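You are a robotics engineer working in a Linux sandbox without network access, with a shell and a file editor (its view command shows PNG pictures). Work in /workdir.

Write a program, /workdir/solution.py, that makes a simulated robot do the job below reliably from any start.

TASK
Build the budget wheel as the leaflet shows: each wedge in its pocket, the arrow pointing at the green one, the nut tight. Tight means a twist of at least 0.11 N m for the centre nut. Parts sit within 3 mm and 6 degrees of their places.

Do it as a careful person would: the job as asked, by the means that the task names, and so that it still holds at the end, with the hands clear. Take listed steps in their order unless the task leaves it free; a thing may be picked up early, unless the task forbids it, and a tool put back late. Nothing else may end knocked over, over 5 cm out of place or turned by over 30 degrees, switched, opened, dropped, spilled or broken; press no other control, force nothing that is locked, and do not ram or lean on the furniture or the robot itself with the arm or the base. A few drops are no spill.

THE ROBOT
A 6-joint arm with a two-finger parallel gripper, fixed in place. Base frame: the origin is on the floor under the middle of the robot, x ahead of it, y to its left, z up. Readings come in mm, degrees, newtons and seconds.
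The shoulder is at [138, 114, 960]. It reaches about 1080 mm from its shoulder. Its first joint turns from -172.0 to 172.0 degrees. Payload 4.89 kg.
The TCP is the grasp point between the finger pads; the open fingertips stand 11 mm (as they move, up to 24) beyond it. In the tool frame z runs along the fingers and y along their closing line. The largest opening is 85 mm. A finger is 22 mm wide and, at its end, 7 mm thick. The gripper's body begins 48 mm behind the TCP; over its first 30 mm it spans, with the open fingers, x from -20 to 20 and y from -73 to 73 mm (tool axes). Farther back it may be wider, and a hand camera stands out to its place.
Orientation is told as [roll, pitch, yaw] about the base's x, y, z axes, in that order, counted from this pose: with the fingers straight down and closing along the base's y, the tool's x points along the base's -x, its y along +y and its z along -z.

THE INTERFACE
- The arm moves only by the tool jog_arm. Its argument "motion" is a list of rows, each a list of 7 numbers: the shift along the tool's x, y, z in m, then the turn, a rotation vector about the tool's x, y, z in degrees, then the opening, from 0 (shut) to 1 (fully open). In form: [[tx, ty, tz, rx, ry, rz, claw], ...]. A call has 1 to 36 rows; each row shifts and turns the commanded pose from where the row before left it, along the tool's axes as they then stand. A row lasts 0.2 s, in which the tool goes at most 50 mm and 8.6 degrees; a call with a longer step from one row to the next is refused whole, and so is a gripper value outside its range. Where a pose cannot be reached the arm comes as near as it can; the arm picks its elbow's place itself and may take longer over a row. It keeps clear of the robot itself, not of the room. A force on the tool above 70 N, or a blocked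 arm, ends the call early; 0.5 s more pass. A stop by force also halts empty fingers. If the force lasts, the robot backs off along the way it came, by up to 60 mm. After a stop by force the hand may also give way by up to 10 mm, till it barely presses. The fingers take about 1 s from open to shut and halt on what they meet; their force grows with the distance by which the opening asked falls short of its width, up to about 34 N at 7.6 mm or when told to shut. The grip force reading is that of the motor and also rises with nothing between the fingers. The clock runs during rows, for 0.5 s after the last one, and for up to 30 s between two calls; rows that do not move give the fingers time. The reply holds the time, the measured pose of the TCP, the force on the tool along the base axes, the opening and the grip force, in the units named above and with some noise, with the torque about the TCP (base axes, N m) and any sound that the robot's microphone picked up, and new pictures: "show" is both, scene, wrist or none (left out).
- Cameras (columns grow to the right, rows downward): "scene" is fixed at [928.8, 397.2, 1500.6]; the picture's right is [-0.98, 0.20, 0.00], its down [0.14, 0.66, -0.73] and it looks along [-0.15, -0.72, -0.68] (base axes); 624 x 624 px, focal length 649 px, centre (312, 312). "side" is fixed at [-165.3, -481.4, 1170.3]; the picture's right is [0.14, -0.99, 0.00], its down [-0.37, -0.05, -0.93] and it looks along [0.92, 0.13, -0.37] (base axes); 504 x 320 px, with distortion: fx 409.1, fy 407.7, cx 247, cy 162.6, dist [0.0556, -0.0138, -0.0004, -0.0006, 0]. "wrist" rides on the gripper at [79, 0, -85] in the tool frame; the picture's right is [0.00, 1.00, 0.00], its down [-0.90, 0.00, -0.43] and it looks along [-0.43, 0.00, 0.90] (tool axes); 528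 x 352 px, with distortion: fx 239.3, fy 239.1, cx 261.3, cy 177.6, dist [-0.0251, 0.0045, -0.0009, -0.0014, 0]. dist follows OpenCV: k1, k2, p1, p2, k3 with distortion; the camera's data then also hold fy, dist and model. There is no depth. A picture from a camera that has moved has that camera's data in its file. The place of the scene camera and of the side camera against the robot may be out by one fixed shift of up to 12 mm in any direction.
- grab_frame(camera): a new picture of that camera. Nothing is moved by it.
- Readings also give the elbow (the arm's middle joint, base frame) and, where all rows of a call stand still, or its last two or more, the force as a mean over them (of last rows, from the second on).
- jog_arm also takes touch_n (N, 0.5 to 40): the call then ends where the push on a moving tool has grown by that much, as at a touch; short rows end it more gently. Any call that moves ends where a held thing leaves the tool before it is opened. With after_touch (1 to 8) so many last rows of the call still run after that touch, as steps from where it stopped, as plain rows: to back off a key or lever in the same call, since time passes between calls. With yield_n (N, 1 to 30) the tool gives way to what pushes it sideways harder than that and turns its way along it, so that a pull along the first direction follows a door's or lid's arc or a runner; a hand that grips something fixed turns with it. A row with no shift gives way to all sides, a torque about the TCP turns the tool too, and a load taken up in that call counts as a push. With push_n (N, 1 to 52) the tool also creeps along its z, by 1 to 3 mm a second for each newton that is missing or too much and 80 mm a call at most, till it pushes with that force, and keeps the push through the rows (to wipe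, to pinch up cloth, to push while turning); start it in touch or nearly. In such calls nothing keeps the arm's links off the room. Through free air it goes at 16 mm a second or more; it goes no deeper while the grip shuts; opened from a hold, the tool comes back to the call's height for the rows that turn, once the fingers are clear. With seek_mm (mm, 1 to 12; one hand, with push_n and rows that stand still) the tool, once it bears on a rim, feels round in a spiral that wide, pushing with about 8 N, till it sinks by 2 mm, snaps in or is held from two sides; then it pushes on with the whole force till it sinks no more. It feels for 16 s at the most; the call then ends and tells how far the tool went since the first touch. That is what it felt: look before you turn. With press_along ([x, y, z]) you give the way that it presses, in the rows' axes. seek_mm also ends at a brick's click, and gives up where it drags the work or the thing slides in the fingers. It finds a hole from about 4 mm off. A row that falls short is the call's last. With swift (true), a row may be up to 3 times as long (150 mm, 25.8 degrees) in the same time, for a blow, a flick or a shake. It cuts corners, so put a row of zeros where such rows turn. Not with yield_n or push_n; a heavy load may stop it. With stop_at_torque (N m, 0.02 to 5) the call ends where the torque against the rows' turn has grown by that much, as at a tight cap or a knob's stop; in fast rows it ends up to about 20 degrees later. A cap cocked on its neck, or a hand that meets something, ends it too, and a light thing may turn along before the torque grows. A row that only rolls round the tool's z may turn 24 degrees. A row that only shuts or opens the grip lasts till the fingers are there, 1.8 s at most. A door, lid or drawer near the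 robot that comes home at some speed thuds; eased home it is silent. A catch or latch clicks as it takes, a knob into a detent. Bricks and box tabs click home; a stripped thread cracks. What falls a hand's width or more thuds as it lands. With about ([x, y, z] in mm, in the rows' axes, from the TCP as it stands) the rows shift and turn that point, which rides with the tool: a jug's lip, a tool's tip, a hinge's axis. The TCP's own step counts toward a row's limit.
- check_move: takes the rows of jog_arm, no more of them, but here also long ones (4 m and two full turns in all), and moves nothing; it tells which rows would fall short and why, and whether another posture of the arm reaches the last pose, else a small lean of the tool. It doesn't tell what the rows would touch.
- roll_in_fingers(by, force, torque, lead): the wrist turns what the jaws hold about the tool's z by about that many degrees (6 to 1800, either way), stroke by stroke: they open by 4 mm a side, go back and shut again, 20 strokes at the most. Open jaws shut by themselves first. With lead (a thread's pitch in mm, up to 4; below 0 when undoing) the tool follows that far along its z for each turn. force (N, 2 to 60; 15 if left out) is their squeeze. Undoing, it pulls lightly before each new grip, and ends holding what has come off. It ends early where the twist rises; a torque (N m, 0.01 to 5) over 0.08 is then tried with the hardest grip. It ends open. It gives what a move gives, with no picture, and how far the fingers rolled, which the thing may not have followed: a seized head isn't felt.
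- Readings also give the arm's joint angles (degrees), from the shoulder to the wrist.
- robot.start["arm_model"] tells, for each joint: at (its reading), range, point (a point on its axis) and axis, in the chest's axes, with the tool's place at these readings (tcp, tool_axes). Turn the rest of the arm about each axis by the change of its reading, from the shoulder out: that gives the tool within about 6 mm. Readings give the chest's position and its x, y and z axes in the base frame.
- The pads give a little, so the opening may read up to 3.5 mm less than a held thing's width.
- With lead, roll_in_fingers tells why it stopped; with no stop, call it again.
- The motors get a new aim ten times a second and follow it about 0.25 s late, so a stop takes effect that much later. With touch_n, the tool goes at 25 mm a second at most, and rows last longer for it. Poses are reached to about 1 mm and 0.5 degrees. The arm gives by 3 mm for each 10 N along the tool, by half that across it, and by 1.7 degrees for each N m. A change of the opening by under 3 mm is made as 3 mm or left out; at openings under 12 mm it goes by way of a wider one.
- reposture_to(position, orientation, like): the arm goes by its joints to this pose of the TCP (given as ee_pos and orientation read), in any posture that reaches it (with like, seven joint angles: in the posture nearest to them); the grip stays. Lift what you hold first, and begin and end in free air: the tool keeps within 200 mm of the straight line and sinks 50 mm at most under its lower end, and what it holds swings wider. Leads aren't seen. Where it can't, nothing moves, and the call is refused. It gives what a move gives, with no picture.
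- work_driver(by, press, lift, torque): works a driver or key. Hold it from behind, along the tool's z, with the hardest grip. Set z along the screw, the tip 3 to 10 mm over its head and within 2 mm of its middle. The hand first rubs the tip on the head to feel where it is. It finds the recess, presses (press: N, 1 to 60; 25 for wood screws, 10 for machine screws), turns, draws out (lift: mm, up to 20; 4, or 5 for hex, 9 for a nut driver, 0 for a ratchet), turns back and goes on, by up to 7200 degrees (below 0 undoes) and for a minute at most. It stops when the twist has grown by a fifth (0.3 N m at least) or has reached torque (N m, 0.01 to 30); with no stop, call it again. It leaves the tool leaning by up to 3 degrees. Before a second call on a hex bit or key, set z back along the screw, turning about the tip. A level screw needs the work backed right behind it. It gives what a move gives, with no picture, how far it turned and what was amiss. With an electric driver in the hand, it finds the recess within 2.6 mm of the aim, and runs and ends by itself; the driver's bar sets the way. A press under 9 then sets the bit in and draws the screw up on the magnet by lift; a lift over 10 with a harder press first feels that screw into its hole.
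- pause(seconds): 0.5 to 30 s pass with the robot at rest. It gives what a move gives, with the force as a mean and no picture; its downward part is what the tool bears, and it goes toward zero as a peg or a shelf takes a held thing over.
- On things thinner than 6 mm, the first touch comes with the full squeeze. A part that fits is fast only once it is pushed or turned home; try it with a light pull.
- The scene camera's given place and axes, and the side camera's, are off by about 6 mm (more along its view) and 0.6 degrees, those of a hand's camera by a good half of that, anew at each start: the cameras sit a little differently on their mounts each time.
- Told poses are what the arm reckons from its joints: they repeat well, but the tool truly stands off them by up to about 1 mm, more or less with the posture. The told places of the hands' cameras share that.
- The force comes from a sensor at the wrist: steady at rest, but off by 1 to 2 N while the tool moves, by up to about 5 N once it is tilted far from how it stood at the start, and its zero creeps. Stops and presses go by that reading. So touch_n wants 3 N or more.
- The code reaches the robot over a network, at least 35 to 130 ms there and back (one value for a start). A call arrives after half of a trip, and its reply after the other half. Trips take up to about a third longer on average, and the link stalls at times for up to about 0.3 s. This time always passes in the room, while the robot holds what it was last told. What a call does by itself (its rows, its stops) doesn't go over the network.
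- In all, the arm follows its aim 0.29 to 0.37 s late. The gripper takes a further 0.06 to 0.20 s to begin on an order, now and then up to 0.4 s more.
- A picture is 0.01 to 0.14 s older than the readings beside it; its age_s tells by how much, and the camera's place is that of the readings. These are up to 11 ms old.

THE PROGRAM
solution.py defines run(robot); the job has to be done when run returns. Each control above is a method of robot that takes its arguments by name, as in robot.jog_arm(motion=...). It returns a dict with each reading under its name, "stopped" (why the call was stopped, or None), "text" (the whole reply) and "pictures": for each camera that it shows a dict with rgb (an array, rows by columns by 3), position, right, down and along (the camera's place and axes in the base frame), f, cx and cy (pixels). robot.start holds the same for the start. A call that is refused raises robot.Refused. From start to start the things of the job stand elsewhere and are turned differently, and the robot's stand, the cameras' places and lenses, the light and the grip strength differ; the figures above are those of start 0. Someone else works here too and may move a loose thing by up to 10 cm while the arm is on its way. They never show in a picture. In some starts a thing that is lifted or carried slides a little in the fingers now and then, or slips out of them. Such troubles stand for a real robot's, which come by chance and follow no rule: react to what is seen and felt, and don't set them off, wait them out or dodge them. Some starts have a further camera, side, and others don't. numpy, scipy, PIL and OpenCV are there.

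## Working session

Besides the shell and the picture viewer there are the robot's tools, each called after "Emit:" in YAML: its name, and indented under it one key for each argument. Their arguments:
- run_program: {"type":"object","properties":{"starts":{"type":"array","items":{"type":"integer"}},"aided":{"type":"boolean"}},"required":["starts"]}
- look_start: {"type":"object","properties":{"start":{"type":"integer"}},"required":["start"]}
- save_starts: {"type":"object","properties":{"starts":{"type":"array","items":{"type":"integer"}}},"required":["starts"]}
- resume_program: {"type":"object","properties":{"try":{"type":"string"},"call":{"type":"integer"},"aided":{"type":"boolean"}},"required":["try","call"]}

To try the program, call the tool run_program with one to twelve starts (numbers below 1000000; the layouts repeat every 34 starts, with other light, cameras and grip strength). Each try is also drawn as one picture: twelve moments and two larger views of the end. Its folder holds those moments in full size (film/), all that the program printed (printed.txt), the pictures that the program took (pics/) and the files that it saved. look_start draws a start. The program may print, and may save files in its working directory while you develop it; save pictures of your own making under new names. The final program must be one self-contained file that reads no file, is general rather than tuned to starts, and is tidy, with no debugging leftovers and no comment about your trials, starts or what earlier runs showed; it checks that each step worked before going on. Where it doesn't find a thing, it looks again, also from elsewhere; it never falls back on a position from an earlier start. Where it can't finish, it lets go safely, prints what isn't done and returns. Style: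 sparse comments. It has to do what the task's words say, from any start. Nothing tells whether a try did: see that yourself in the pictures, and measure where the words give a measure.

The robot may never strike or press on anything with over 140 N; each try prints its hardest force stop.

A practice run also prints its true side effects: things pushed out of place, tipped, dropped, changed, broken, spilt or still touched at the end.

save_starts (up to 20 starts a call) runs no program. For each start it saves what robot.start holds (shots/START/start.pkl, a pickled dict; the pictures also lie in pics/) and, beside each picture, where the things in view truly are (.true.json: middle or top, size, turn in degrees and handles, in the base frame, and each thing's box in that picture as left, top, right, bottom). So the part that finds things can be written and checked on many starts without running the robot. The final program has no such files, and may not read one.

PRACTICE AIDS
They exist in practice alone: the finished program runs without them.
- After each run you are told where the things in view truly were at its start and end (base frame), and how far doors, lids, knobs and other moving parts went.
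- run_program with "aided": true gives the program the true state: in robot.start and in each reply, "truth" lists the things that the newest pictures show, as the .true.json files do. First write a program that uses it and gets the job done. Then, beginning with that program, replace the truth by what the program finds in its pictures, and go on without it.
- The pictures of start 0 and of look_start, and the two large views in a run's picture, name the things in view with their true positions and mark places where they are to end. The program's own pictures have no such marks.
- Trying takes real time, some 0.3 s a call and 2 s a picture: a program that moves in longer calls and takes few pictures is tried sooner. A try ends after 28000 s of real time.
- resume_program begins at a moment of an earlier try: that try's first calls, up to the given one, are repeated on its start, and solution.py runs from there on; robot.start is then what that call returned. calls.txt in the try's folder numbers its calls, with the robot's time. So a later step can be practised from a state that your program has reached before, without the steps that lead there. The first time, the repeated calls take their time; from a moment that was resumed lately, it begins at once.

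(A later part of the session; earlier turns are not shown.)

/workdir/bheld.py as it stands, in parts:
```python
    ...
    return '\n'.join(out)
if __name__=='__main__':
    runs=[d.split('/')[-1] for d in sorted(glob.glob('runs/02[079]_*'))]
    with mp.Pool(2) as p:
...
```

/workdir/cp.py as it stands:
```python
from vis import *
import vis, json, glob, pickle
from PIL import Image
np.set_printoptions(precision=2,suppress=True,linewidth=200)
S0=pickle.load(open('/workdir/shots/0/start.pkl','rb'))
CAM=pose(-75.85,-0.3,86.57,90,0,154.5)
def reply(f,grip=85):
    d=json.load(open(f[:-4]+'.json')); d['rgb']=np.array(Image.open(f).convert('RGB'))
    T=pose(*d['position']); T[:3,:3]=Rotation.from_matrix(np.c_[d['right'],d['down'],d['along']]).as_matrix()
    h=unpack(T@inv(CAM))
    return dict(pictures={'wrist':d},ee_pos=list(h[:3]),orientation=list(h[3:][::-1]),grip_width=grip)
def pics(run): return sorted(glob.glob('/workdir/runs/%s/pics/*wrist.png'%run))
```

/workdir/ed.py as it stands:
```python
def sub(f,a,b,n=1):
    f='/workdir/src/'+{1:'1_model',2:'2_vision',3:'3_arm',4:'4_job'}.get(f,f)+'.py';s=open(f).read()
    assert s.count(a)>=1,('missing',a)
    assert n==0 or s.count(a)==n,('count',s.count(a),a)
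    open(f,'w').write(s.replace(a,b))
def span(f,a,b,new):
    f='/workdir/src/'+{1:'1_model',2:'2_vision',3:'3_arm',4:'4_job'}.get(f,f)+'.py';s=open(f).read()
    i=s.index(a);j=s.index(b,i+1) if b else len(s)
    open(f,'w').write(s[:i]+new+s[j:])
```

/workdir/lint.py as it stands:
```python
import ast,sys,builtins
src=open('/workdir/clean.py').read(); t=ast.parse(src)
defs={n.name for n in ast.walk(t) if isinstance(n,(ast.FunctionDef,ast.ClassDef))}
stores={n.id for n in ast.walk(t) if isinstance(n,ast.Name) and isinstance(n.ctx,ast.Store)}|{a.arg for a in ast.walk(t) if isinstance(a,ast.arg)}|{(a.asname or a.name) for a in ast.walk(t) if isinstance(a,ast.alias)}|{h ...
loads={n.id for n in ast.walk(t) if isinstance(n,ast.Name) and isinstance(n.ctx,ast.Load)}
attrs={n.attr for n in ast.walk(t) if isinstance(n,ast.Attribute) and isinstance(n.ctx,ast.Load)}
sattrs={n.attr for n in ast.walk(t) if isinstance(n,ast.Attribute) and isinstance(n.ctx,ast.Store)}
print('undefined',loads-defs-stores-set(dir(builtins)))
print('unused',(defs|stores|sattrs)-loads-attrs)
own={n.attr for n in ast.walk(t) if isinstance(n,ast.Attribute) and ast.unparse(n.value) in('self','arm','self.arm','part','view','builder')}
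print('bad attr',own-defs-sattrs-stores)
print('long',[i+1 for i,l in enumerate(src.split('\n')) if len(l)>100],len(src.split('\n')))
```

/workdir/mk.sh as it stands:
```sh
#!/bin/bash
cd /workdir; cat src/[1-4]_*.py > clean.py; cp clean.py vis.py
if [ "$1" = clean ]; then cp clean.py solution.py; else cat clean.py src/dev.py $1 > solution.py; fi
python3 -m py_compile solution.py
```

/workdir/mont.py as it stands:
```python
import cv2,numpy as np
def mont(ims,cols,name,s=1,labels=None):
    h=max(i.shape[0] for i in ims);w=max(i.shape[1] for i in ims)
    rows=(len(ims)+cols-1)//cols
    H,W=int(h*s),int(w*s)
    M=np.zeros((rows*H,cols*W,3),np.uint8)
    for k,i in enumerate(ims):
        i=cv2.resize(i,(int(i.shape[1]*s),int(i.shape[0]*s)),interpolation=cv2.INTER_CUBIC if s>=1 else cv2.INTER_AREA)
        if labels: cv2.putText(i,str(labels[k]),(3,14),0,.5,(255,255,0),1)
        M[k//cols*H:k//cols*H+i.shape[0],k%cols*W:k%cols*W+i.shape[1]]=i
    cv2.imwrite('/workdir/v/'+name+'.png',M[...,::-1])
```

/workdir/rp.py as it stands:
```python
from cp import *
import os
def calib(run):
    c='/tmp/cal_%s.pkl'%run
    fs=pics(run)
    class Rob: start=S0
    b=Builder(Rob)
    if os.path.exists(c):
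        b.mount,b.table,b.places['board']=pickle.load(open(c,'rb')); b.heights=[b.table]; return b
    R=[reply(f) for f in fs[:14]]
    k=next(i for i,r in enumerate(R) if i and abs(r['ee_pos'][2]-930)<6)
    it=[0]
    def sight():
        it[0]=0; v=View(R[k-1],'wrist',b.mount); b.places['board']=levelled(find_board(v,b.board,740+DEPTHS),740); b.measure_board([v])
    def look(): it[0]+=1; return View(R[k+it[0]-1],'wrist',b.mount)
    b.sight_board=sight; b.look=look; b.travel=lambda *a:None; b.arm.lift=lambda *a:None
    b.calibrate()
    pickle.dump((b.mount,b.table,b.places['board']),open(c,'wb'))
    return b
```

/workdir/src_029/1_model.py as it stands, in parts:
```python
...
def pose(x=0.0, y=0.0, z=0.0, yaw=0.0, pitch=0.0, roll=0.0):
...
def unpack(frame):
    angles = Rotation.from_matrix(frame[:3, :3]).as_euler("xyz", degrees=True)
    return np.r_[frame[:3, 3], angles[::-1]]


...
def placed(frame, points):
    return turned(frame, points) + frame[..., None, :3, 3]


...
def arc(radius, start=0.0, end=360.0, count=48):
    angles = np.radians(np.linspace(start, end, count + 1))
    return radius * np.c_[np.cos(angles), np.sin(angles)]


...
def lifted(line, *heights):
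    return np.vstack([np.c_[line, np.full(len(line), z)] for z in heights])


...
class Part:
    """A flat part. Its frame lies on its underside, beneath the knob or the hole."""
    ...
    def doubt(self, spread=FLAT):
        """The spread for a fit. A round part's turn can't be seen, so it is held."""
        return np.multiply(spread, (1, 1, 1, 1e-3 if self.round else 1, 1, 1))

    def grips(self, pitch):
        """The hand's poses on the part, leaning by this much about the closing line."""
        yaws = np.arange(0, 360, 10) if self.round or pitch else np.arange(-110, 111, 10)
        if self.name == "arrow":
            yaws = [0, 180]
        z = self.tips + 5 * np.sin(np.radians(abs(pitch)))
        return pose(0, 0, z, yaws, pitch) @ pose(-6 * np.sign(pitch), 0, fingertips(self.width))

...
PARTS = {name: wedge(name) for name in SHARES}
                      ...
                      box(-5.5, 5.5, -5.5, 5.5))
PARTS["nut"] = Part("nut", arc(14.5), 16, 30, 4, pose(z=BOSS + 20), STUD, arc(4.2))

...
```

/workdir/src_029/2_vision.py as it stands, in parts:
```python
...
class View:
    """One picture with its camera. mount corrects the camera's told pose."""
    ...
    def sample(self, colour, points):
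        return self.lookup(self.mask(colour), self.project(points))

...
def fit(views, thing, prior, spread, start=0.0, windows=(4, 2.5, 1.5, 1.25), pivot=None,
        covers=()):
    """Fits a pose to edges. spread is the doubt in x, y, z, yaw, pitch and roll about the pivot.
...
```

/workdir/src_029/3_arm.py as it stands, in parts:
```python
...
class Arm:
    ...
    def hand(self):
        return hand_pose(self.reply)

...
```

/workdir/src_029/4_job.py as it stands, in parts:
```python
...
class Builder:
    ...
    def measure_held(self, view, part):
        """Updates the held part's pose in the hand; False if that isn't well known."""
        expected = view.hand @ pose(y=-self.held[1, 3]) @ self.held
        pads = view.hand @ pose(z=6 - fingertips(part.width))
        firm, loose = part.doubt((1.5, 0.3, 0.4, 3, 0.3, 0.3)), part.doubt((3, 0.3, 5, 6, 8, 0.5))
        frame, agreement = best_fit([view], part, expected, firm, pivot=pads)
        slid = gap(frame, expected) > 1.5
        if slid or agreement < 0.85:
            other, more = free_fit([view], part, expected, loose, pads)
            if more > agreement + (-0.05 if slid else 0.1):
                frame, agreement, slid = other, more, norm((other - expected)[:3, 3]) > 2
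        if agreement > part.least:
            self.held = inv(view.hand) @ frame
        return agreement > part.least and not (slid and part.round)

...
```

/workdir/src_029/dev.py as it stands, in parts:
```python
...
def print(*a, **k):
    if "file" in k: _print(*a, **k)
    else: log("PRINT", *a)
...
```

```bash
cd /workdir && ./py - <<'EOF'
from ed import *
sub(1,'Part("nut", arc(14.5)','Part("nut", arc(14.35)')
sub(4,'part.doubt((1.5, 0.3, 0.4, 3, 0.3, 0.3)), part.doubt((3, 0.3, 5, 6, 8, 0.5))','part.doubt((1.5, 0.4, 0.4, 3, 0.3, 0.3)), part.doubt((3, 0.4, 5, 6, 8, 0.5))')
sub(4,'''        if slid or agreement < 0.85:
''','''        # One view can't tell the small nut's depth, so a middling fit is no sign of a slide.
        if slid or agreement < (part.least if part.thread else 0.85):
''')
EOF
./mk.sh clean; ./py lint.py; cat > bheld2.py <<'EOF'
from rp import *
import multiprocessing as mp
def one(run):
    try: b=calib(run)
    except Exception as e: return []
    fs=pics(run); out=[]
    part=PARTS['nut']
    for f in fs[-8:] if '287482' not in run else fs[-40:]:
        r=reply(f,29)
        if not 830<r['ee_pos'][2]<852: continue
        v=View(r,'wrist',b.mount)
        b.held=h=inv(part.grips(0)[0])@pose(.5)
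        expected=v.hand@h
        pts=placed(expected,lifted(arc(9,count=12),part.thickness))
        if np.nanmean(v.sample('nut',pts))<.4: continue
        ok=b.measure_held(v,part)
        a=fit([v],part,v.hand@b.held,part.doubt((.1,.1,.1,1,.1,.1)),windows=(1.25,))[1]
        d=unpack(inv(h)@b.held)[:3]
        # a real slide of 3 mm: the nut is lower than expected
        b.held=pose(z=3)@b.held
        out.append((run,ok,b.measure_held(v,part),a,*d))
    return out
if __name__=='__main__':
    runs=[d.split('/')[-1] for d in sorted(glob.glob('runs/02[079]_*')) if '955099' not in d and '7010' not in d]
    with mp.Pool(2) as p: R=sum(p.map(one,runs),[])
    A=np.array([r[1:] for r in R],float)
    print(len(R),'accepted',A[:,0].sum(),'accepted after 3 mm slide',A[:,1].sum()); print(A[:,2:].min(0),A[:,2:].mean(0),A[:,2:].max(0))
    print(A[['287482' in r[0] for r in R]])
EOF
./py bheld2.py
```

```text
undefined set()
unused {'_', 'run', '__init__'}
bad attr set()
long [] 1344
67 accepted 67.0 accepted after 3 mm slide 0.0
[ 0.7  -0.82 -0.57 -0.44] [ 0.9   0.03 -0.11 -0.14] [0.97 0.92 0.28 0.18]
[[ 1.    0.    0.85  0.11 -0.53 -0.29]
 [ 1.    0.    0.83 -0.04 -0.54 -0.33]
 [ 1.    0.    0.85 -0.01 -0.57 -0.1 ]
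 [ 1.    0.    0.85  0.35 -0.5  -0.33]
 [ 1.    0.    0.88  0.18 -0.54 -0.25]
 [ 1.    0.    0.78  0.27 -0.53 -0.32]
 [ 1.    0.    0.75 -0.04 -0.51 -0.25]
 [ 1.    0.    0.85  0.77 -0.56 -0.17]]
```

Emit:
run_program:
  starts: [287482,799116,330168,118903,640271,512844,73519,905337,268450,481726,157083,826594]

```text
start 287482: the program ran to its end; ended at 796 s after 306 calls; force stops 0; side effects: none; picture: runs/030_start287482/film.png
truly, at the start (base frame, mm): round budget board middle [566.0, -353.0, 772.0], turned -135.0 degrees; blue wedge middle [446.0, -711.0, 757.0], turned -142.0 degrees; orange wedge middle [780.0, -133.0, 757.0], turned -9.0 degrees; purple wedge middle [342.0, -399.0, 757.0], turned -57.0 degrees; green wedge middle [350.0, -618.0, 757.0], turned -135.0 degrees; red wedge middle [709.0, -38.0, 757.0], turned 45.0 degrees; teal wedge middle [472.0, -563.0, 757.0], turned -55.0 degrees; yellow wedge middle [619.0, -171.0, 757.0], turned 79.0 degrees; pink wedge middle [266.0, -528.0, 757.0], turned -86.0 degrees; hub disc middle [891.0, -13.0, 745.0], turned -29.0 degrees; pointer arrow middle [436.0, -448.0, 745.0], turned -158.0 degrees; centre nut middle [567.0, -604.0, 748.0], turned -110.0 degrees
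truly, at the end (base frame, mm): round budget board middle [566.0, -352.0, 772.0], turned -135.0 degrees; blue wedge middle [598.0, -306.0, 775.0], turned 56.0 degrees; orange wedge middle [526.0, -313.0, 775.0], turned 135.0 degrees; purple wedge middle [510.0, -355.0, 775.0], turned -178.0 degrees; green wedge middle [526.0, -392.0, 775.0], turned -135.0 degrees; red wedge middle [568.0, -409.0, 775.0], turned -88.0 degrees; teal wedge middle [601.0, -397.0, 775.0], turned -52.0 degrees; yellow wedge middle [617.0, -376.0, 775.0], turned -25.0 degrees; pink wedge middle [623.0, -356.0, 775.0], turned -3.0 degrees; hub disc middle [566.0, -352.0, 777.0], turned -65.0 degrees; pointer arrow middle [556.0, -362.0, 787.0], turned -135.0 degrees; centre nut middle [566.0, -352.0, 800.0], turned -101.0 degrees; wheel leaflet middle [929.0, -243.0, 873.0], turned -135.0 degrees
truly, parts that move: third window handle turns from 0 (shut) to 90 (open) degrees: 0 at the start, 0 to 0 on the way, 0 at the end
The wheel is built and its nut is tight.

start 799116: the program ran to its end; ended at 764 s after 317 calls; force stops 0; side effects: none; picture: runs/030_start799116/film.png
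truly, at the start (base frame, mm): round budget board middle [645.0, -427.0, 772.0], turned -135.0 degrees; blue wedge middle [583.0, -703.0, 757.0], turned 144.0 degrees; orange wedge middle [762.0, -246.0, 757.0], turned -105.0 degrees; purple wedge middle [417.0, -452.0, 757.0], turned -68.0 degrees; green wedge middle [397.0, -647.0, 757.0], turned 116.0 degrees; red wedge middle [808.0, -113.0, 757.0], turned -179.0 degrees; teal wedge middle [547.0, -581.0, 757.0], turned 9.0 degrees; yellow wedge middle [605.0, -246.0, 757.0], turned -123.0 degrees; pink wedge middle [354.0, -530.0, 757.0], turned 40.0 degrees; hub disc middle [886.0, -215.0, 745.0], turned -125.0 degrees; pointer arrow middle [472.0, -533.0, 745.0], turned -132.0 degrees; centre nut middle [771.0, -543.0, 748.0], turned -142.0 degrees
truly, at the end (base frame, mm): round budget board middle [645.0, -427.0, 772.0], turned -135.0 degrees; blue wedge middle [676.0, -380.0, 775.0], turned 56.0 degrees; orange wedge middle [605.0, -387.0, 775.0], turned 135.0 degrees; purple wedge middle [588.0, -428.0, 775.0], turned -178.0 degrees; green wedge middle [604.0, -466.0, 775.0], turned -135.0 degrees; red wedge middle [646.0, -483.0, 775.0], turned -88.0 degrees; teal wedge middle [680.0, -471.0, 775.0], turned -52.0 degrees; yellow wedge middle [696.0, -451.0, 775.0], turned -25.0 degrees; pink wedge middle [700.0, -430.0, 775.0], turned -3.0 degrees; hub disc middle [645.0, -426.0, 777.0], turned -152.0 degrees; pointer arrow middle [635.0, -436.0, 787.0], turned -135.0 degrees; centre nut middle [645.0, -427.0, 800.0], turned -147.0 degrees; wheel leaflet middle [1000.0, -314.0, 873.0], turned -135.0 degrees
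truly, parts that move: third window handle turns from 0 (shut) to 90 (open) degrees: 0 at the start, 0 to 0 on the way, 0 at the end
The wheel is built and its nut is tight.

start 330168: the program ran to its end; ended at 782 s after 330 calls; force stops 0; side effects: none; picture: runs/030_start330168/film.png
truly, at the start (base frame, mm): round budget board middle [678.0, -259.0, 772.0], turned 135.0 degrees; blue wedge middle [599.0, -639.0, 757.0], turned -1.0 degrees; orange wedge middle [846.0, -134.0, 757.0], turned 37.0 degrees; purple wedge middle [469.0, -347.0, 757.0], turned 105.0 degrees; green wedge middle [499.0, -484.0, 757.0], turned -138.0 degrees; red wedge middle [887.0, 54.0, 757.0], turned 92.0 degrees; teal wedge middle [627.0, -469.0, 757.0], turned -123.0 degrees; yellow wedge middle [752.0, -46.0, 757.0], turned 55.0 degrees; pink wedge middle [387.0, -436.0, 757.0], turned -93.0 degrees; hub disc middle [984.0, -33.0, 745.0], turned 73.0 degrees; pointer arrow middle [558.0, -420.0, 745.0], turned 157.0 degrees; centre nut middle [715.0, -524.0, 748.0], turned -76.0 degrees
truly, at the end (base frame, mm): round budget board middle [678.0, -258.0, 772.0], turned 135.0 degrees; blue wedge middle [724.0, -290.0, 775.0], turned -35.0 degrees; orange wedge middle [718.0, -218.0, 775.0], turned 44.0 degrees; purple wedge middle [676.0, -202.0, 775.0], turned 92.0 degrees; green wedge middle [638.0, -218.0, 775.0], turned 134.0 degrees; red wedge middle [621.0, -259.0, 775.0], turned -178.0 degrees; teal wedge middle [633.0, -292.0, 775.0], turned -142.0 degrees; yellow wedge middle [654.0, -308.0, 775.0], turned -116.0 degrees; pink wedge middle [673.0, -314.0, 775.0], turned -94.0 degrees; hub disc middle [678.0, -258.0, 777.0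], turned 48.0 degrees; pointer arrow middle [668.0, -248.0, 787.0], turned 135.0 degrees; centre nut middle [678.0, -258.0, 800.0], turned -68.0 degrees; wheel leaflet middle [1070.0, -172.0, 873.0], turned -135.0 degrees
truly, parts that move: third window handle turns from 0 (shut) to 90 (open) degrees: 0 at the start, 0 to 0 on the way, 0 at the end
The wheel is built and its nut is tight.

start 118903: the program ran to its end; ended at 803 s after 327 calls; force stops 0; side effects: none; picture: runs/030_start118903/film.png
truly, at the start (base frame, mm): round budget board middle [586.0, -480.0, 772.0], turned 138.0 degrees; blue wedge middle [493.0, -689.0, 757.0], turned -45.0 degrees; orange wedge middle [676.0, -222.0, 757.0], turned 42.0 degrees; purple wedge middle [286.0, -511.0, 757.0], turned 34.0 degrees; green wedge middle [321.0, -668.0, 757.0], turned -35.0 degrees; red wedge middle [711.0, -102.0, 757.0], turned 32.0 degrees; teal wedge middle [461.0, -607.0, 757.0], turned -135.0 degrees; yellow wedge middle [562.0, -188.0, 757.0], turned 36.0 degrees; pink wedge middle [231.0, -608.0, 757.0], turned -36.0 degrees; hub disc middle [796.0, -22.0, 745.0], turned -138.0 degrees; pointer arrow middle [394.0, -565.0, 745.0], turned -39.0 degrees; centre nut middle [687.0, -596.0, 748.0], turned -42.0 degrees
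truly, at the end (base frame, mm): round budget board middle [586.0, -480.0, 772.0], turned 138.0 degrees; blue wedge middle [635.0, -508.0, 775.0], turned -31.0 degrees; orange wedge middle [623.0, -438.0, 775.0], turned 48.0 degrees; purple wedge middle [581.0, -424.0, 775.0], turned 95.0 degrees; green wedge middle [544.0, -442.0, 775.0], turned 139.0 degrees; red wedge middle [530.0, -485.0, 775.0], turned -175.0 degrees; teal wedge middle [544.0, -516.0, 775.0], turned -139.0 degrees; yellow wedge middle [566.0, -532.0, 775.0], turned -112.0 degrees; pink wedge middle [586.0, -536.0, 775.0], turned -90.0 degrees; hub disc middle [586.0, -480.0, 777.0], turned -166.0 degrees; pointer arrow middle [576.0, -471.0, 787.0], turned 139.0 degrees; centre nut middle [586.0, -480.0, 800.0], turned -48.0 degrees; wheel leaflet middle [920.0, -313.0, 873.0], turned -135.0 degrees
The wheel is built and its nut is tight.

start 640271: the program ran to its end; ended at 834 s after 345 calls; force stops 0; side effects: none; picture: runs/030_start640271/film.png
truly, at the start (base frame, mm): round budget board middle [515.0, -304.0, 772.0], turned 53.0 degrees; blue wedge middle [466.0, -717.0, 757.0], turned 72.0 degrees; orange wedge middle [706.0, -210.0, 757.0], turned -108.0 degrees; purple wedge middle [352.0, -371.0, 757.0], turned 135.0 degrees; green wedge middle [347.0, -582.0, 757.0], turned 125.0 degrees; red wedge middle [807.0, -97.0, 757.0], turned -165.0 degrees; teal wedge middle [650.0, -565.0, 757.0], turned 49.0 degrees; yellow wedge middle [611.0, -137.0, 757.0], turned 33.0 degrees; pink wedge middle [293.0, -486.0, 757.0], turned -3.0 degrees; hub disc middle [631.0, -436.0, 745.0], turned -35.0 degrees; pointer arrow middle [470.0, -502.0,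 745.0], turned -118.0 degrees; centre nut middle [560.0, -587.0, 748.0], turned -57.0 degrees
truly, at the end (base frame, mm): round budget board middle [515.0, -304.0, 772.0], turned 53.0 degrees; blue wedge middle [490.0, -354.0, 775.0], turned -117.0 degrees; orange wedge middle [559.0, -339.0, 775.0], turned -37.0 degrees; purple wedge middle [570.0, -295.0, 775.0], turned 10.0 degrees; green wedge middle [549.0, -260.0, 775.0], turned 53.0 degrees; red wedge middle [505.0, -249.0, 775.0], turned 99.0 degrees; teal wedge middle [474.0, -265.0, 775.0], turned 135.0 degrees; yellow wedge middle [461.0, -287.0, 775.0], turned 162.0 degrees; pink wedge middle [458.0, -309.0, 775.0], turned -176.0 degrees; hub disc middle [515.0, -305.0, 777.0], turned -33.0 degrees; pointer arrow middle [523.0, -294.0, 787.0], turned 52.0 degrees; centre nut middle [515.0, -304.0, 800.0], turned -14.0 degrees; wheel leaflet middle [929.0, -243.0, 873.0], turned -135.0 degrees
blue: it slipped out of the fingers
The wheel is built and its nut is tight.

start 512844: the program ran to its end; ended at 1045 s after 406 calls; force stops 0; side effects: none; picture: runs/030_start512844/film.png
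truly, at the start (base frame, mm): round budget board middle [577.0, -315.0, 772.0], turned -138.0 degrees; blue wedge middle [489.0, -679.0, 757.0], turned -154.0 degrees; orange wedge middle [766.0, -133.0, 757.0], turned -140.0 degrees; purple wedge middle [369.0, -368.0, 757.0], turned -169.0 degrees; green wedge middle [336.0, -518.0, 757.0], turned -168.0 degrees; red wedge middle [872.0, 99.0, 757.0], turned -140.0 degrees; teal wedge middle [584.0, -576.0, 757.0], turned -64.0 degrees; yellow wedge middle [672.0, -61.0, 757.0], turned 54.0 degrees; pink wedge middle [212.0, -460.0, 757.0], turned 17.0 degrees; hub disc middle [814.0, -43.0, 745.0], turned 137.0 degrees; pointer arrow middle [459.0, -450.0, 745.0], turned -159.0 degrees; centre nut middle [704.0, -467.0, 748.0], turned 110.0 degrees; wheel leaflet middle [943.0, -201.0, 873.0], turned -135.0 degrees
truly, at the end (base frame, mm): round budget board middle [576.0, -315.0, 772.0], turned -138.0 degrees; blue wedge middle [611.0, -269.0, 775.0], turned 53.0 degrees; orange wedge middle [539.0, -273.0, 775.0], turned 132.0 degrees; purple wedge middle [520.0, -313.0, 775.0], turned 179.0 degrees; green wedge middle [534.0, -352.0, 775.0], turned -138.0 degrees; red wedge middle [575.0, -371.0, 775.0], turned -91.0 degrees; teal wedge middle [609.0, -361.0, 775.0], turned -55.0 degrees; yellow wedge middle [627.0, -341.0, 775.0], turned -28.0 degrees; pink wedge middle [632.0, -321.0, 775.0], turned -7.0 degrees; hub disc middle [577.0, -315.0, 777.0], turned 103.0 degrees; pointer arrow middle [566.0, -324.0, 787.0], turned -138.0 degrees; centre nut middle [576.0, -315.0, 800.0], turned 111.0 degrees; wheel leaflet middle [943.0, -201.0, 873.0], turned -135.0 degrees
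truly, parts that move: third window handle turns from 0 (shut) to 90 (open) degrees: 0 at the start, 0 to 0 on the way, 0 at the end
nut: it slipped out of the fingers
nut: it did not get tight
The wheel is built and its nut is tight.

start 73519: the program ran to its end; ended at 784 s after 323 calls; force stops 0; side effects: none; picture: runs/030_start73519/film.png
truly, at the start (base frame, mm): round budget board middle [552.0, -317.0, 772.0], turned -135.0 degrees; blue wedge middle [555.0, -621.0, 757.0], turned 45.0 degrees; orange wedge middle [736.0, -194.0, 757.0], turned 42.0 degrees; purple wedge middle [374.0, -371.0, 757.0], turned 160.0 degrees; green wedge middle [384.0, -570.0, 757.0], turned 86.0 degrees; red wedge middle [747.0, -10.0, 757.0], turned 78.0 degrees; teal wedge middle [585.0, -502.0, 757.0], turned -140.0 degrees; yellow wedge middle [619.0, -114.0, 757.0], turned -175.0 degrees; pink wedge middle [235.0, -479.0, 757.0], turned 54.0 degrees; hub disc middle [897.0, -36.0, 745.0], turned 152.0 degrees; pointer arrow middle [465.0, -463.0, 745.0], turned 35.0 degrees; centre nut middle [706.0, -492.0, 748.0], turned -26.0 degrees
truly, at the end (base frame, mm): round budget board middle [552.0, -317.0, 772.0], turned -135.0 degrees; blue wedge middle [584.0, -270.0, 775.0], turned 56.0 degrees; orange wedge middle [512.0, -277.0, 775.0], turned 135.0 degrees; purple wedge middle [496.0, -318.0, 775.0], turned -178.0 degrees; green wedge middle [513.0, -357.0, 775.0], turned -134.0 degrees; red wedge middle [555.0, -373.0, 775.0], turned -88.0 degrees; teal wedge middle [587.0, -361.0, 775.0], turned -52.0 degrees; yellow wedge middle [604.0, -341.0, 775.0], turned -25.0 degrees; pink wedge middle [609.0, -320.0, 775.0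], turned -3.0 degrees; hub disc middle [552.0, -317.0, 777.0], turned 117.0 degrees; pointer arrow middle [542.0, -327.0, 787.0], turned -135.0 degrees; centre nut middle [552.0, -317.0, 800.0], turned -33.0 degrees; wheel leaflet middle [969.0, -208.0, 873.0], turned -136.0 degrees
truly, parts that move: third window handle turns from 0 (shut) to 90 (open) degrees: 0 at the start, 0 to 0 on the way, 0 at the end
The wheel is built and its nut is tight.

start 905337: the program ran to its end; ended at 749 s after 308 calls; force stops 0; side effects: none; picture: runs/030_start905337/film.png
truly, at the start (base frame, mm): round budget board middle [604.0, -320.0, 772.0], turned -139.0 degrees; blue wedge middle [518.0, -693.0, 757.0], turned -150.0 degrees; orange wedge middle [764.0, -169.0, 757.0], turned 61.0 degrees; purple wedge middle [430.0, -409.0, 757.0], turned -49.0 degrees; green wedge middle [374.0, -536.0, 757.0], turned -76.0 degrees; red wedge middle [847.0, -22.0, 757.0], turned 60.0 degrees; teal wedge middle [569.0, -535.0, 757.0], turned 112.0 degrees; yellow wedge middle [688.0, -81.0, 757.0], turned -106.0 degrees; pink wedge middle [273.0, -478.0, 757.0], turned -113.0 degrees; hub disc middle [958.0, -68.0, 745.0], turned -73.0 degrees; pointer arrow middle [506.0, -464.0, 745.0], turned -141.0 degrees; centre nut middle [665.0, -473.0, 748.0], turned -6.0 degrees
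truly, at the end (base frame, mm): round budget board middle [604.0, -319.0, 772.0], turned -139.0 degrees; blue wedge middle [639.0, -274.0, 775.0], turned 52.0 degrees; orange wedge middle [566.0, -276.0, 775.0], turned 132.0 degrees; purple wedge middle [548.0, -317.0, 775.0], turned 178.0 degrees; green wedge middle [562.0, -355.0, 775.0], turned -139.0 degrees; red wedge middle [602.0, -375.0, 775.0], turned -92.0 degrees; teal wedge middle [635.0, -365.0, 775.0], turned -56.0 degrees; yellow wedge middle [653.0, -346.0, 775.0], turned -29.0 degrees; pink wedge middle [660.0, -326.0, 775.0], turned -7.0 degrees; hub disc middle [605.0, -319.0, 777.0], turned -116.0 degrees; pointer arrow middle [594.0, -328.0, 787.0], turned -139.0 degrees; centre nut middle [604.0, -319.0, 800.0], turned -6.0 degrees; wheel leaflet middle [996.0, -247.0, 873.0], turned -135.0 degrees
truly, parts that move: third window handle turns from 0 (shut) to 90 (open) degrees: 0 at the start, 0 to 0 on the way, 0 at the end
The wheel is built and its nut is tight.

start 268450: the program ran to its end; ended at 790 s after 327 calls; force stops 0; side effects: none; picture: runs/030_start268450/film.png
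truly, at the start (base frame, mm): round budget board middle [579.0, -378.0, 772.0], turned -136.0 degrees; blue wedge middle [485.0, -724.0, 757.0], turned -134.0 degrees; orange wedge middle [777.0, -180.0, 757.0], turned -50.0 degrees; purple wedge middle [391.0, -435.0, 757.0], turned -180.0 degrees; green wedge middle [396.0, -610.0, 757.0], turned -139.0 degrees; red wedge middle [711.0, -82.0, 757.0], turned 11.0 degrees; teal wedge middle [530.0, -598.0, 757.0], turned 84.0 degrees; yellow wedge middle [717.0, -245.0, 757.0], turned -37.0 degrees; pink wedge middle [300.0, -520.0, 757.0], turned -79.0 degrees; hub disc middle [916.0, -31.0, 745.0], turned 51.0 degrees; pointer arrow middle [472.0, -542.0, 745.0], turned -145.0 degrees; centre nut middle [626.0, -618.0, 748.0], turned 81.0 degrees
truly, at the end (base frame, mm): round budget board middle [579.0, -377.0, 772.0], turned -136.0 degrees; blue wedge middle [611.0, -331.0, 775.0], turned 55.0 degrees; orange wedge middle [540.0, -337.0, 775.0], turned 134.0 degrees; purple wedge middle [522.0, -378.0, 775.0], turned -179.0 degrees; green wedge middle [538.0, -416.0, 775.0], turned -136.0 degrees; red wedge middle [580.0, -434.0, 775.0], turned -89.0 degrees; teal wedge middle [612.0, -422.0, 775.0], turned -53.0 degrees; yellow wedge middle [629.0, -403.0, 775.0], turned -26.0 degrees; pink wedge middle [635.0, -382.0, 775.0], turned -5.0 degrees; hub disc middle [579.0, -377.0, 777.0], turned 13.0 degrees; pointer arrow middle [569.0, -387.0, 787.0], turned -136.0 degrees; centre nut middle [579.0, -377.0, 800.0], turned 85.0 degrees; wheel leaflet middle [957.0, -278.0, 873.0], turned -137.0 degrees
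truly, parts that move: third window handle turns from 0 (shut) to 90 (open) degrees: 0 at the start, 0 to 0 on the way, 0 at the end
The wheel is built and its nut is tight.

start 481726: the program ran to its end; ended at 957 s after 392 calls; force stops 0; side effects: none; picture: runs/030_start481726/film.png
truly, at the start (base frame, mm): round budget board middle [645.0, -427.0, 772.0], turned -135.0 degrees; blue wedge middle [583.0, -703.0, 757.0], turned 144.0 degrees; orange wedge middle [762.0, -246.0, 757.0], turned -105.0 degrees; purple wedge middle [417.0, -452.0, 757.0], turned -68.0 degrees; green wedge middle [397.0, -647.0, 757.0], turned 116.0 degrees; red wedge middle [808.0, -113.0, 757.0], turned -179.0 degrees; teal wedge middle [547.0, -581.0, 757.0], turned 9.0 degrees; yellow wedge middle [605.0, -246.0, 757.0], turned -123.0 degrees; pink wedge middle [354.0, -530.0, 757.0], turned 40.0 degrees; hub disc middle [886.0, -215.0, 745.0], turned -125.0 degrees; pointer arrow middle [472.0, -533.0, 745.0], turned -132.0 degrees; centre nut middle [771.0, -543.0, 748.0], turned -142.0 degrees
truly, at the end (base frame, mm): round budget board middle [649.0, -422.0, 772.0], turned -136.0 degrees; blue wedge middle [682.0, -375.0, 775.0], turned 55.0 degrees; orange wedge middle [610.0, -382.0, 775.0], turned 134.0 degrees; purple wedge middle [593.0, -423.0, 775.0], turned -179.0 degrees; green wedge middle [609.0, -461.0, 775.0], turned -135.0 degrees; red wedge middle [650.0, -479.0, 775.0], turned -89.0 degrees; teal wedge middle [683.0, -466.0, 775.0], turned -53.0 degrees; yellow wedge middle [700.0, -447.0, 775.0], turned -26.0 degrees; pink wedge middle [705.0, -426.0, 775.0], turned -4.0 degrees; hub disc middle [649.0, -422.0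, 777.0], turned -153.0 degrees; pointer arrow middle [640.0, -431.0, 787.0], turned -136.0 degrees; centre nut middle [649.0, -422.0, 800.0], turned -153.0 degrees; wheel leaflet middle [1000.0, -314.0, 873.0], turned -135.0 degrees
truly, parts that move: third window handle turns from 0 (shut) to 90 (open) degrees: 0 at the start, 0 to 0 on the way, 0 at the end
The wheel is built and its nut is tight.

start 157083: the program ran to its end; ended at 780 s after 314 calls; force stops 0; side effects: none; picture: runs/030_start157083/film.png
truly, at the start (base frame, mm): round budget board middle [648.0, -306.0, 772.0], turned -139.0 degrees; blue wedge middle [494.0, -653.0, 757.0], turned -156.0 degrees; orange wedge middle [782.0, -156.0, 757.0], turned 150.0 degrees; purple wedge middle [415.0, -309.0, 757.0], turned -140.0 degrees; green wedge middle [386.0, -464.0, 757.0], turned 126.0 degrees; red wedge middle [832.0, 16.0, 757.0], turned -133.0 degrees; teal wedge middle [525.0, -491.0, 757.0], turned 37.0 degrees; yellow wedge middle [694.0, -81.0, 757.0], turned 130.0 degrees; pink wedge middle [300.0, -404.0, 757.0], turned 132.0 degrees; hub disc middle [889.0, 98.0, 745.0], turned -44.0 degrees; pointer arrow middle [461.0, -379.0, 745.0], turned 53.0 degrees; centre nut middle [594.0, -532.0, 748.0], turned 6.0 degrees
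truly, at the end (base frame, mm): round budget board middle [648.0, -305.0, 772.0], turned -139.0 degrees; blue wedge middle [683.0, -262.0, 775.0], turned 51.0 degrees; orange wedge middle [611.0, -262.0, 775.0], turned 130.0 degrees; purple wedge middle [591.0, -303.0, 775.0], turned 178.0 degrees; green wedge middle [605.0, -342.0, 775.0], turned -139.0 degrees; red wedge middle [645.0, -362.0, 775.0], turned -93.0 degrees; teal wedge middle [679.0, -352.0, 775.0], turned -57.0 degrees; yellow wedge middle [697.0, -333.0, 775.0], turned -30.0 degrees; pink wedge middle [704.0, -314.0, 775.0], turned -8.0 degrees; hub disc middle [648.0, -305.0, 777.0], turned -84.0 degrees; pointer arrow middle [637.0, -314.0, 787.0], turned -138.0 degrees; centre nut middle [648.0, -305.0, 800.0], turned 19.0 degrees; wheel leaflet middle [1000.0, -172.0, 873.0], turned -135.0 degrees
truly, parts that move: third window handle turns from 0 (shut) to 90 (open) degrees: 0 at the start, 0 to 0 on the way, 0 at the end
The wheel is built and its nut is tight.

start 826594: the program ran to its end; ended at 756 s after 299 calls; force stops 0; side effects: none; picture: runs/030_start826594/film.png
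truly, at the start (base frame, mm): round budget board middle [579.0, -378.0, 772.0], turned -136.0 degrees; blue wedge middle [485.0, -724.0, 757.0], turned -134.0 degrees; orange wedge middle [777.0, -180.0, 757.0], turned -50.0 degrees; purple wedge middle [391.0, -435.0, 757.0], turned -180.0 degrees; green wedge middle [396.0, -610.0, 757.0], turned -139.0 degrees; red wedge middle [711.0, -82.0, 757.0], turned 11.0 degrees; teal wedge middle [530.0, -598.0, 757.0], turned 84.0 degrees; yellow wedge middle [717.0, -245.0, 757.0], turned -37.0 degrees; pink wedge middle [300.0, -520.0, 757.0], turned -79.0 degrees; hub disc middle [916.0, -31.0, 745.0], turned 51.0 degrees; pointer arrow middle [472.0, -542.0, 745.0], turned -145.0 degrees; centre nut middle [626.0, -618.0, 748.0], turned 81.0 degrees
truly, at the end (base frame, mm): round budget board middle [579.0, -377.0, 772.0], turned -136.0 degrees; blue wedge middle [612.0, -330.0, 775.0], turned 55.0 degrees; orange wedge middle [540.0, -336.0, 775.0], turned 134.0 degrees; purple wedge middle [522.0, -378.0, 775.0], turned -179.0 degrees; green wedge middle [538.0, -416.0, 775.0], turned -135.0 degrees; red wedge middle [581.0, -434.0, 775.0], turned -89.0 degrees; teal wedge middle [614.0, -422.0, 775.0], turned -53.0 degrees; yellow wedge middle [630.0, -402.0, 775.0], turned -25.0 degrees; pink wedge middle [636.0, -381.0, 775.0], turned -4.0 degrees; hub disc middle [580.0, -377.0, 777.0], turned 13.0 degrees; pointer arrow middle [569.0, -387.0, 787.0], turned -136.0 degrees; centre nut middle [579.0, -377.0, 800.0], turned 84.0 degrees; wheel leaflet middle [957.0, -278.0, 873.0], turned -137.0 degrees
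truly, parts that move: third window handle turns from 0 (shut) to 90 (open) degrees: 0 at the start, 0 to 0 on the way, 0 at the end
The wheel is built and its nut is tight.
```

```bash
cd /workdir && cp solution.py good_030.py && ./py - <<'EOF'
from rp import *
run='030_start481726'
b=calib(run); print(unpack(b.mount),b.table,unpack(b.places['board']))
s=''
for f in pics(run)[12:]:
    r=reply(f); p=r['ee_pos']
    s+='%s:(%.0f %.0f %.0f) '%(f[-13:-10],*p)
print(s)
run='030_start512844'
s=''
for f in pics(run)[-24:]:
    r=reply(f); p=r['ee_pos']
    s+='%s:(%.0f %.0f %.0f) '%(f[-13:-10],*p)
print(s)
EOF
tail -75 runs/030_start512844/calls.txt | awk '{printf "%s %s %s; ", $1,$2,$4}'
```

```text
[-1.9   3.23 -2.97 -0.16 -0.02 -0.13] 739.950511203719 [ 645.39 -426.82  739.95 -134.58    0.      0.  ]
032:(735 -116 1059) 035:(570 -691 856) 039:(569 -690 808) 045:(687 -364 858) 049:(689 -365 816) 056:(689 -365 844) 058:(689 -365 844) 061:(757 -264 856) 064:(757 -263 808) 071:(593 -374 858) 074:(594 -374 815) 086:(593 -374 843) 088:(593 -373 843) 091:(424 -469 856) 094:(425 -469 808) 101:(571 -430 858) 103:(570 -430 816) 111:(570 -430 842) 113:(570 -430 842) 116:(390 -630 856) 119:(389 -630 807) 125:(591 -479 859) 127:(592 -479 817) 138:(592 -480 844) 140:(592 -480 844) 142:(788 -113 857) 146:(789 -114 808) 151:(647 -501 858) 155:(647 -502 816) 165:(647 -502 844) 167:(647 -502 844) 169:(566 -578 856) 173:(567 -577 808) 179:(691 -486 859) 182:(691 -486 816) 188:(691 -485 844) 190:(691 -485 844) 193:(595 -261 857) 196:(595 -262 807) 201:(713 -458 858) 204:(712 -458 816) 211:(713 -459 844) 213:(713 -459 844) 216:(370 -517 856) 219:(370 -518 807) 224:(720 -431 859) 227:(721 -431 816) 242:(721 -430 845) 244:(721 -430 845) 246:(618 -398 1050) 248:(886 -213 839) 251:(886 -215 789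) 258:(645 -425 840) 261:(646 -427 817) 267:(646 -427 838) 269:(646 -427 839) 271:(396 -275 843) 273:(396 -278 880) 275:(395 -277 880) 277:(395 -277 880) 280:(604 -382 1060) 282:(418 -582 1059) 284:(536 -592 1060) 286:(730 -323 1059) 288:(736 -117 1061) 290:(415 -256 844) 292:(395 -350 879) 295:(396 -349 879) 297:(396 -350 880) 300:(482 -521 793) 302:(483 -524 842) 306:(398 -576 793) 311:(646 -426 843) 314:(647 -426 822) 329:(648 -424 824) 337:(648 -423 823) 350:(650 -421 824) 359:(650 -421 824) 365:(651 -420 823) 374:(651 -421 853) 376:(651 -421 854) 378:(771 -540 845) 380:(737 -506 879) 382:(736 -505 880) 384:(736 -506 880) 388:(771 -541 796) 398:(673 -568 844) 400:(672 -568 880) 402:(672 -568 880) 405:(672 -568 880) 408:(672 -567 794) 413:(649 -421 847) 415:(650 -421 836) 439:(650 -421 867) 441:(649 -421 866) 
301:(468 -444 841) 304:(472 -444 792) 309:(577 -315 845) 312:(577 -316 821) 328:(577 -316 852) 330:(577 -315 853) 332:(698 -466 846) 336:(701 -464 796) 345:(581 -468 843) 348:(579 -468 795) 359:(548 -288 1050) 361:(580 -468 880) 363:(580 -468 881) 365:(581 -469 879) 369:(582 -468 795) 374:(574 -315 846) 377:(576 -315 836) 432:(548 -288 1051) 434:(577 -316 881) 436:(577 -315 880) 438:(577 -315 880) 441:(576 -315 846) 454:(576 -314 866) 456:(576 -314 866) 
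332 622.9 jog_arm; 333 624.2 jog_arm; 334 624.2 grab_frame; 335 625.6 jog_arm; 336 626.9 jog_arm; 337 628.2 jog_arm; 338 629.5 jog_arm; 339 630.7 jog_arm; 340 632.0 jog_arm; 341 634.1 jog_arm; 342 663.2 roll_in_fingers; 343 664.5 jog_arm; 344 694.8 roll_in_fingers; 345 724.8 roll_in_fingers; 346 726.1 jog_arm; 347 756.1 roll_in_fingers; 348 757.3 jog_arm; 349 786.7 roll_in_fingers; 350 816.1 roll_in_fingers; 351 817.4 jog_arm; 352 829.8 roll_in_fingers; 353 831.0 jog_arm; 354 832.3 jog_arm; 355 833.6 jog_arm; 356 846.3 roll_in_fingers; 357 847.6 jog_arm; 358 860.3 roll_in_fingers; 359 861.6 jog_arm; 360 862.9 jog_arm; 361 875.9 roll_in_fingers; 362 877.2 jog_arm; 363 890.8 roll_in_fingers; 364 892.0 jog_arm; 365 893.3 jog_arm; 366 894.6 jog_arm; 367 907.7 roll_in_fingers; 368 909.0 jog_arm; 369 922.3 roll_in_fingers; 370 923.6 jog_arm; 371 936.3 roll_in_fingers; 372 937.6 jog_arm; 373 950.4 roll_in_fingers; 374 951.7 jog_arm; 375 953.1 jog_arm; 376 954.4 jog_arm; 377 967.5 roll_in_fingers; 378 968.7 jog_arm; 379 970.2 jog_arm; 380 971.7 jog_arm; 381 974.8 jog_arm; 382 974.8 grab_frame; 383 979.5 jog_arm; 384 979.6 grab_frame; 385 982.9 jog_arm; 386 983.0 grab_frame; 387 986.3 jog_arm; 388 986.3 grab_frame; 389 996.4 jog_arm; 390 999.2 jog_arm; 391 999.3 grab_frame; 392 1001.8 jog_arm; 393 1003.5 jog_arm; 394 1015.8 roll_in_fingers; 395 1016.8 jog_arm; 396 1029.8 roll_in_fingers; 397 1030.8 jog_arm; 398 1032.1 jog_arm; 399 1033.4 jog_arm; 400 1035.0 jog_arm; 401 1036.5 jog_arm; 402 1038.2 jog_arm; 403 1038.2 grab_frame; 404 1040.9 jog_arm; 405 1041.0 grab_frame; 406 1045.4 jog_arm; 
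```

```bash
cd /workdir && ./py - <<'EOF'
from rp import *
from mont import mont
fs={int(f[-13:-10]):f for f in pics('030_start481726')}
ns=[271,280,290,306,311,314,329,350,374]
mont([np.array(Image.open(fs[n]).convert('RGB')) for n in ns],3,'a',1,ns)
EOF
cat > solution.py <<'EOF'
import numpy as np
def run(robot):
    print(robot.start["ee_pos"], robot.start["orientation"])
    for k in range(6):
        r = robot.roll_in_fingers(by=25.0 if k else 360.0, torque=0.2, lead=1.25)
        print(r["fingers rolled"], r["stopped"], r["ee_pos"], r["orientation"], r["torque"], r["time"])
        if k < 2: print(r["text"])
EOF
```

```text
(no output)
```

View /workdir/v/a.png

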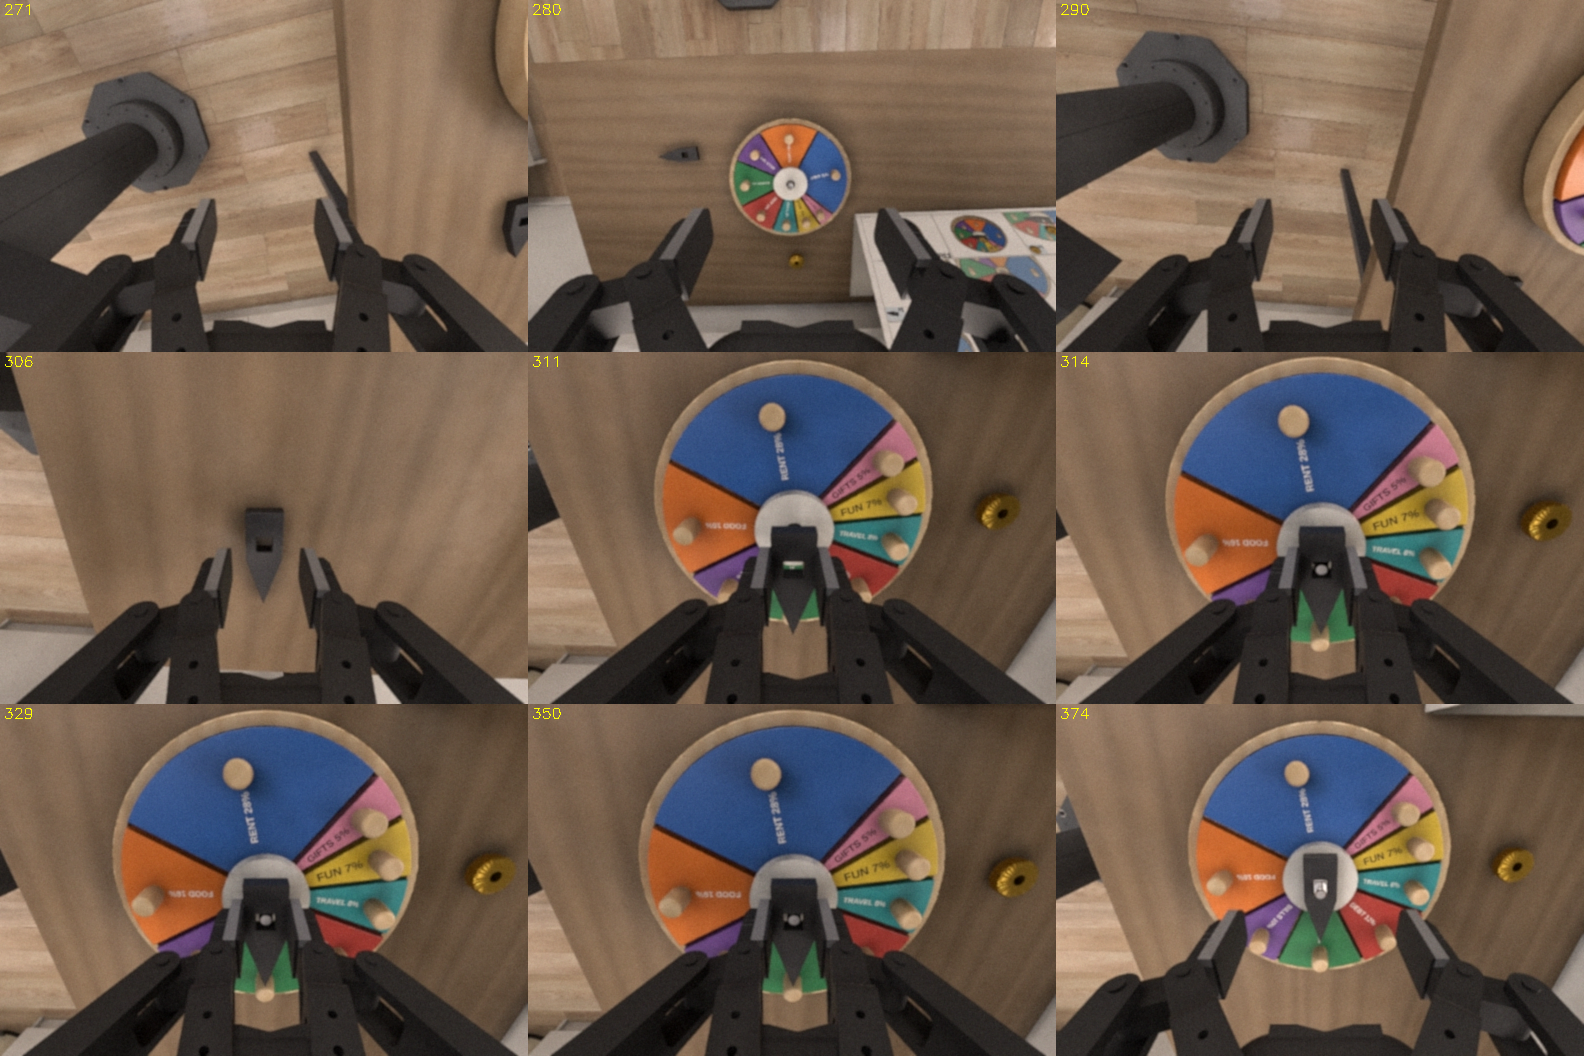

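Emit:
resume_program:
  try: "030_start512844"
  call: 351

```text
start 512844: the program ran to its end; ended at 892 s after 6 calls; force stops 0; side effects: none; picture: runs/031_start512844/film.png
truly, at the start (base frame, mm): round budget board middle [577.0, -315.0, 772.0], turned -138.0 degrees; blue wedge middle [489.0, -679.0, 757.0], turned -154.0 degrees; orange wedge middle [766.0, -133.0, 757.0], turned -140.0 degrees; purple wedge middle [369.0, -368.0, 757.0], turned -169.0 degrees; green wedge middle [336.0, -518.0, 757.0], turned -168.0 degrees; red wedge middle [872.0, 99.0, 757.0], turned -140.0 degrees; teal wedge middle [584.0, -576.0, 757.0], turned -64.0 degrees; yellow wedge middle [672.0, -61.0, 757.0], turned 54.0 degrees; pink wedge middle [212.0, -460.0, 757.0], turned 17.0 degrees; hub disc middle [814.0, -43.0, 745.0], turned 137.0 degrees; pointer arrow middle [459.0, -450.0, 745.0], turned -159.0 degrees; centre nut middle [704.0, -467.0, 748.0], turned 110.0 degrees; wheel leaflet middle [943.0, -201.0, 873.0], turned -135.0 degrees
truly, at the end (base frame, mm): round budget board middle [577.0, -315.0, 772.0], turned -138.0 degrees; blue wedge middle [611.0, -269.0, 775.0], turned 53.0 degrees; orange wedge middle [539.0, -273.0, 775.0], turned 132.0 degrees; purple wedge middle [520.0, -313.0, 775.0], turned 179.0 degrees; green wedge middle [534.0, -352.0, 775.0], turned -138.0 degrees; red wedge middle [575.0, -371.0, 775.0], turned -91.0 degrees; teal wedge middle [609.0, -361.0, 775.0], turned -55.0 degrees; yellow wedge middle [627.0, -341.0, 775.0], turned -28.0 degrees; pink wedge middle [632.0, -321.0, 775.0], turned -7.0 degrees; hub disc middle [577.0, -315.0, 777.0], turned 103.0 degrees; pointer arrow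 middle [566.0, -324.0, 787.0], turned -138.0 degrees; centre nut middle [577.0, -315.0, 800.0], turned 111.0 degrees; wheel leaflet middle [943.0, -201.0, 873.0], turned -135.0 degrees
truly, parts that move: third window handle turns from 0 (shut) to 90 (open) degrees: 0 at the start, 0 to 0 on the way, 0 at the end
[575.8, -315.0, 821.1] [1.2, 0.4, -44.1]
0.0 the twist at the wrist rose to the torque asked for [576.2, -314.8, 821.1] [0.7, 0.4, -51.4] [0.02, 0.1, 0.03] 830.0
time: 830.0
ee_pos: [576.2, -314.8, 821.1]
orientation: [0.7, 0.4, -51.4]
ft_force: [0.5, -0.1, 0.3]
mean force: [0.63, 0.03, 0.3]
torque: [0.02, 0.1, 0.03]
grip_width: 44.5
grip_force: 0.1
joint angles: [-44.5, 28.8, 0.0, 104.5, 133.1, 89.3, 7.0]
elbow: [211.1, -139.1, 1331.9]
chest position: [0.1, 0.1, 960.1]
chest axes: [[1.0, 0.0, 0.0], [0.0, 1.0, 0.0], [0.0, 0.0, 1.0]]
fingers rolled: 0.0
strokes: 2
stopped: the twist at the wrist rose to the torque asked for
0.0 the twist at the wrist rose to the torque asked for [576.1, -314.4, 820.8] [0.4, 0.4, -52.9] [-0.05, 0.05, 0.04] 842.1
time: 842.1
ee_pos: [576.1, -314.4, 820.8]
orientation: [0.4, 0.4, -52.9]
ft_force: [0.5, 0.4, 0.3]
mean force: [0.33, 0.32, 0.39]
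torque: [-0.05, 0.05, 0.04]
grip_width: 44.5
grip_force: 0.2
joint angles: [-44.3, 28.8, 0.0, 104.5, 133.0, 89.5, 8.5]
elbow: [211.1, -138.1, 1331.8]
chest position: [0.1, 0.1, 960.1]
chest axes: [[1.0, 0.0, 0.0], [0.0, 1.0, 0.0], [0.0, 0.0, 1.0]]
fingers rolled: 0.0
strokes: 2
stopped: the twist at the wrist rose to the torque asked for
0.0 the twist at the wrist rose to the torque asked for [576.3, -314.6, 820.8] [0.2, 0.4, -54.5] [-0.01, -0.02, 0.03] 854.3
0.0 the twist at the wrist rose to the torque asked for [576.3, -314.6, 820.8] [0.1, 0.4, -54.5] [-0.08, 0.1, 0.05] 866.9
0.0 the twist at the wrist rose to the torque asked for [576.4, -314.6, 820.8] [0.1, 0.4, -54.5] [-0.03, -0.02, 0.04] 879.3
0.0 the twist at the wrist rose to the torque asked for [576.4, -314.6, 820.8] [0.0, 0.4, -54.6] [0.01, -0.01, 0.02] 891.6
```

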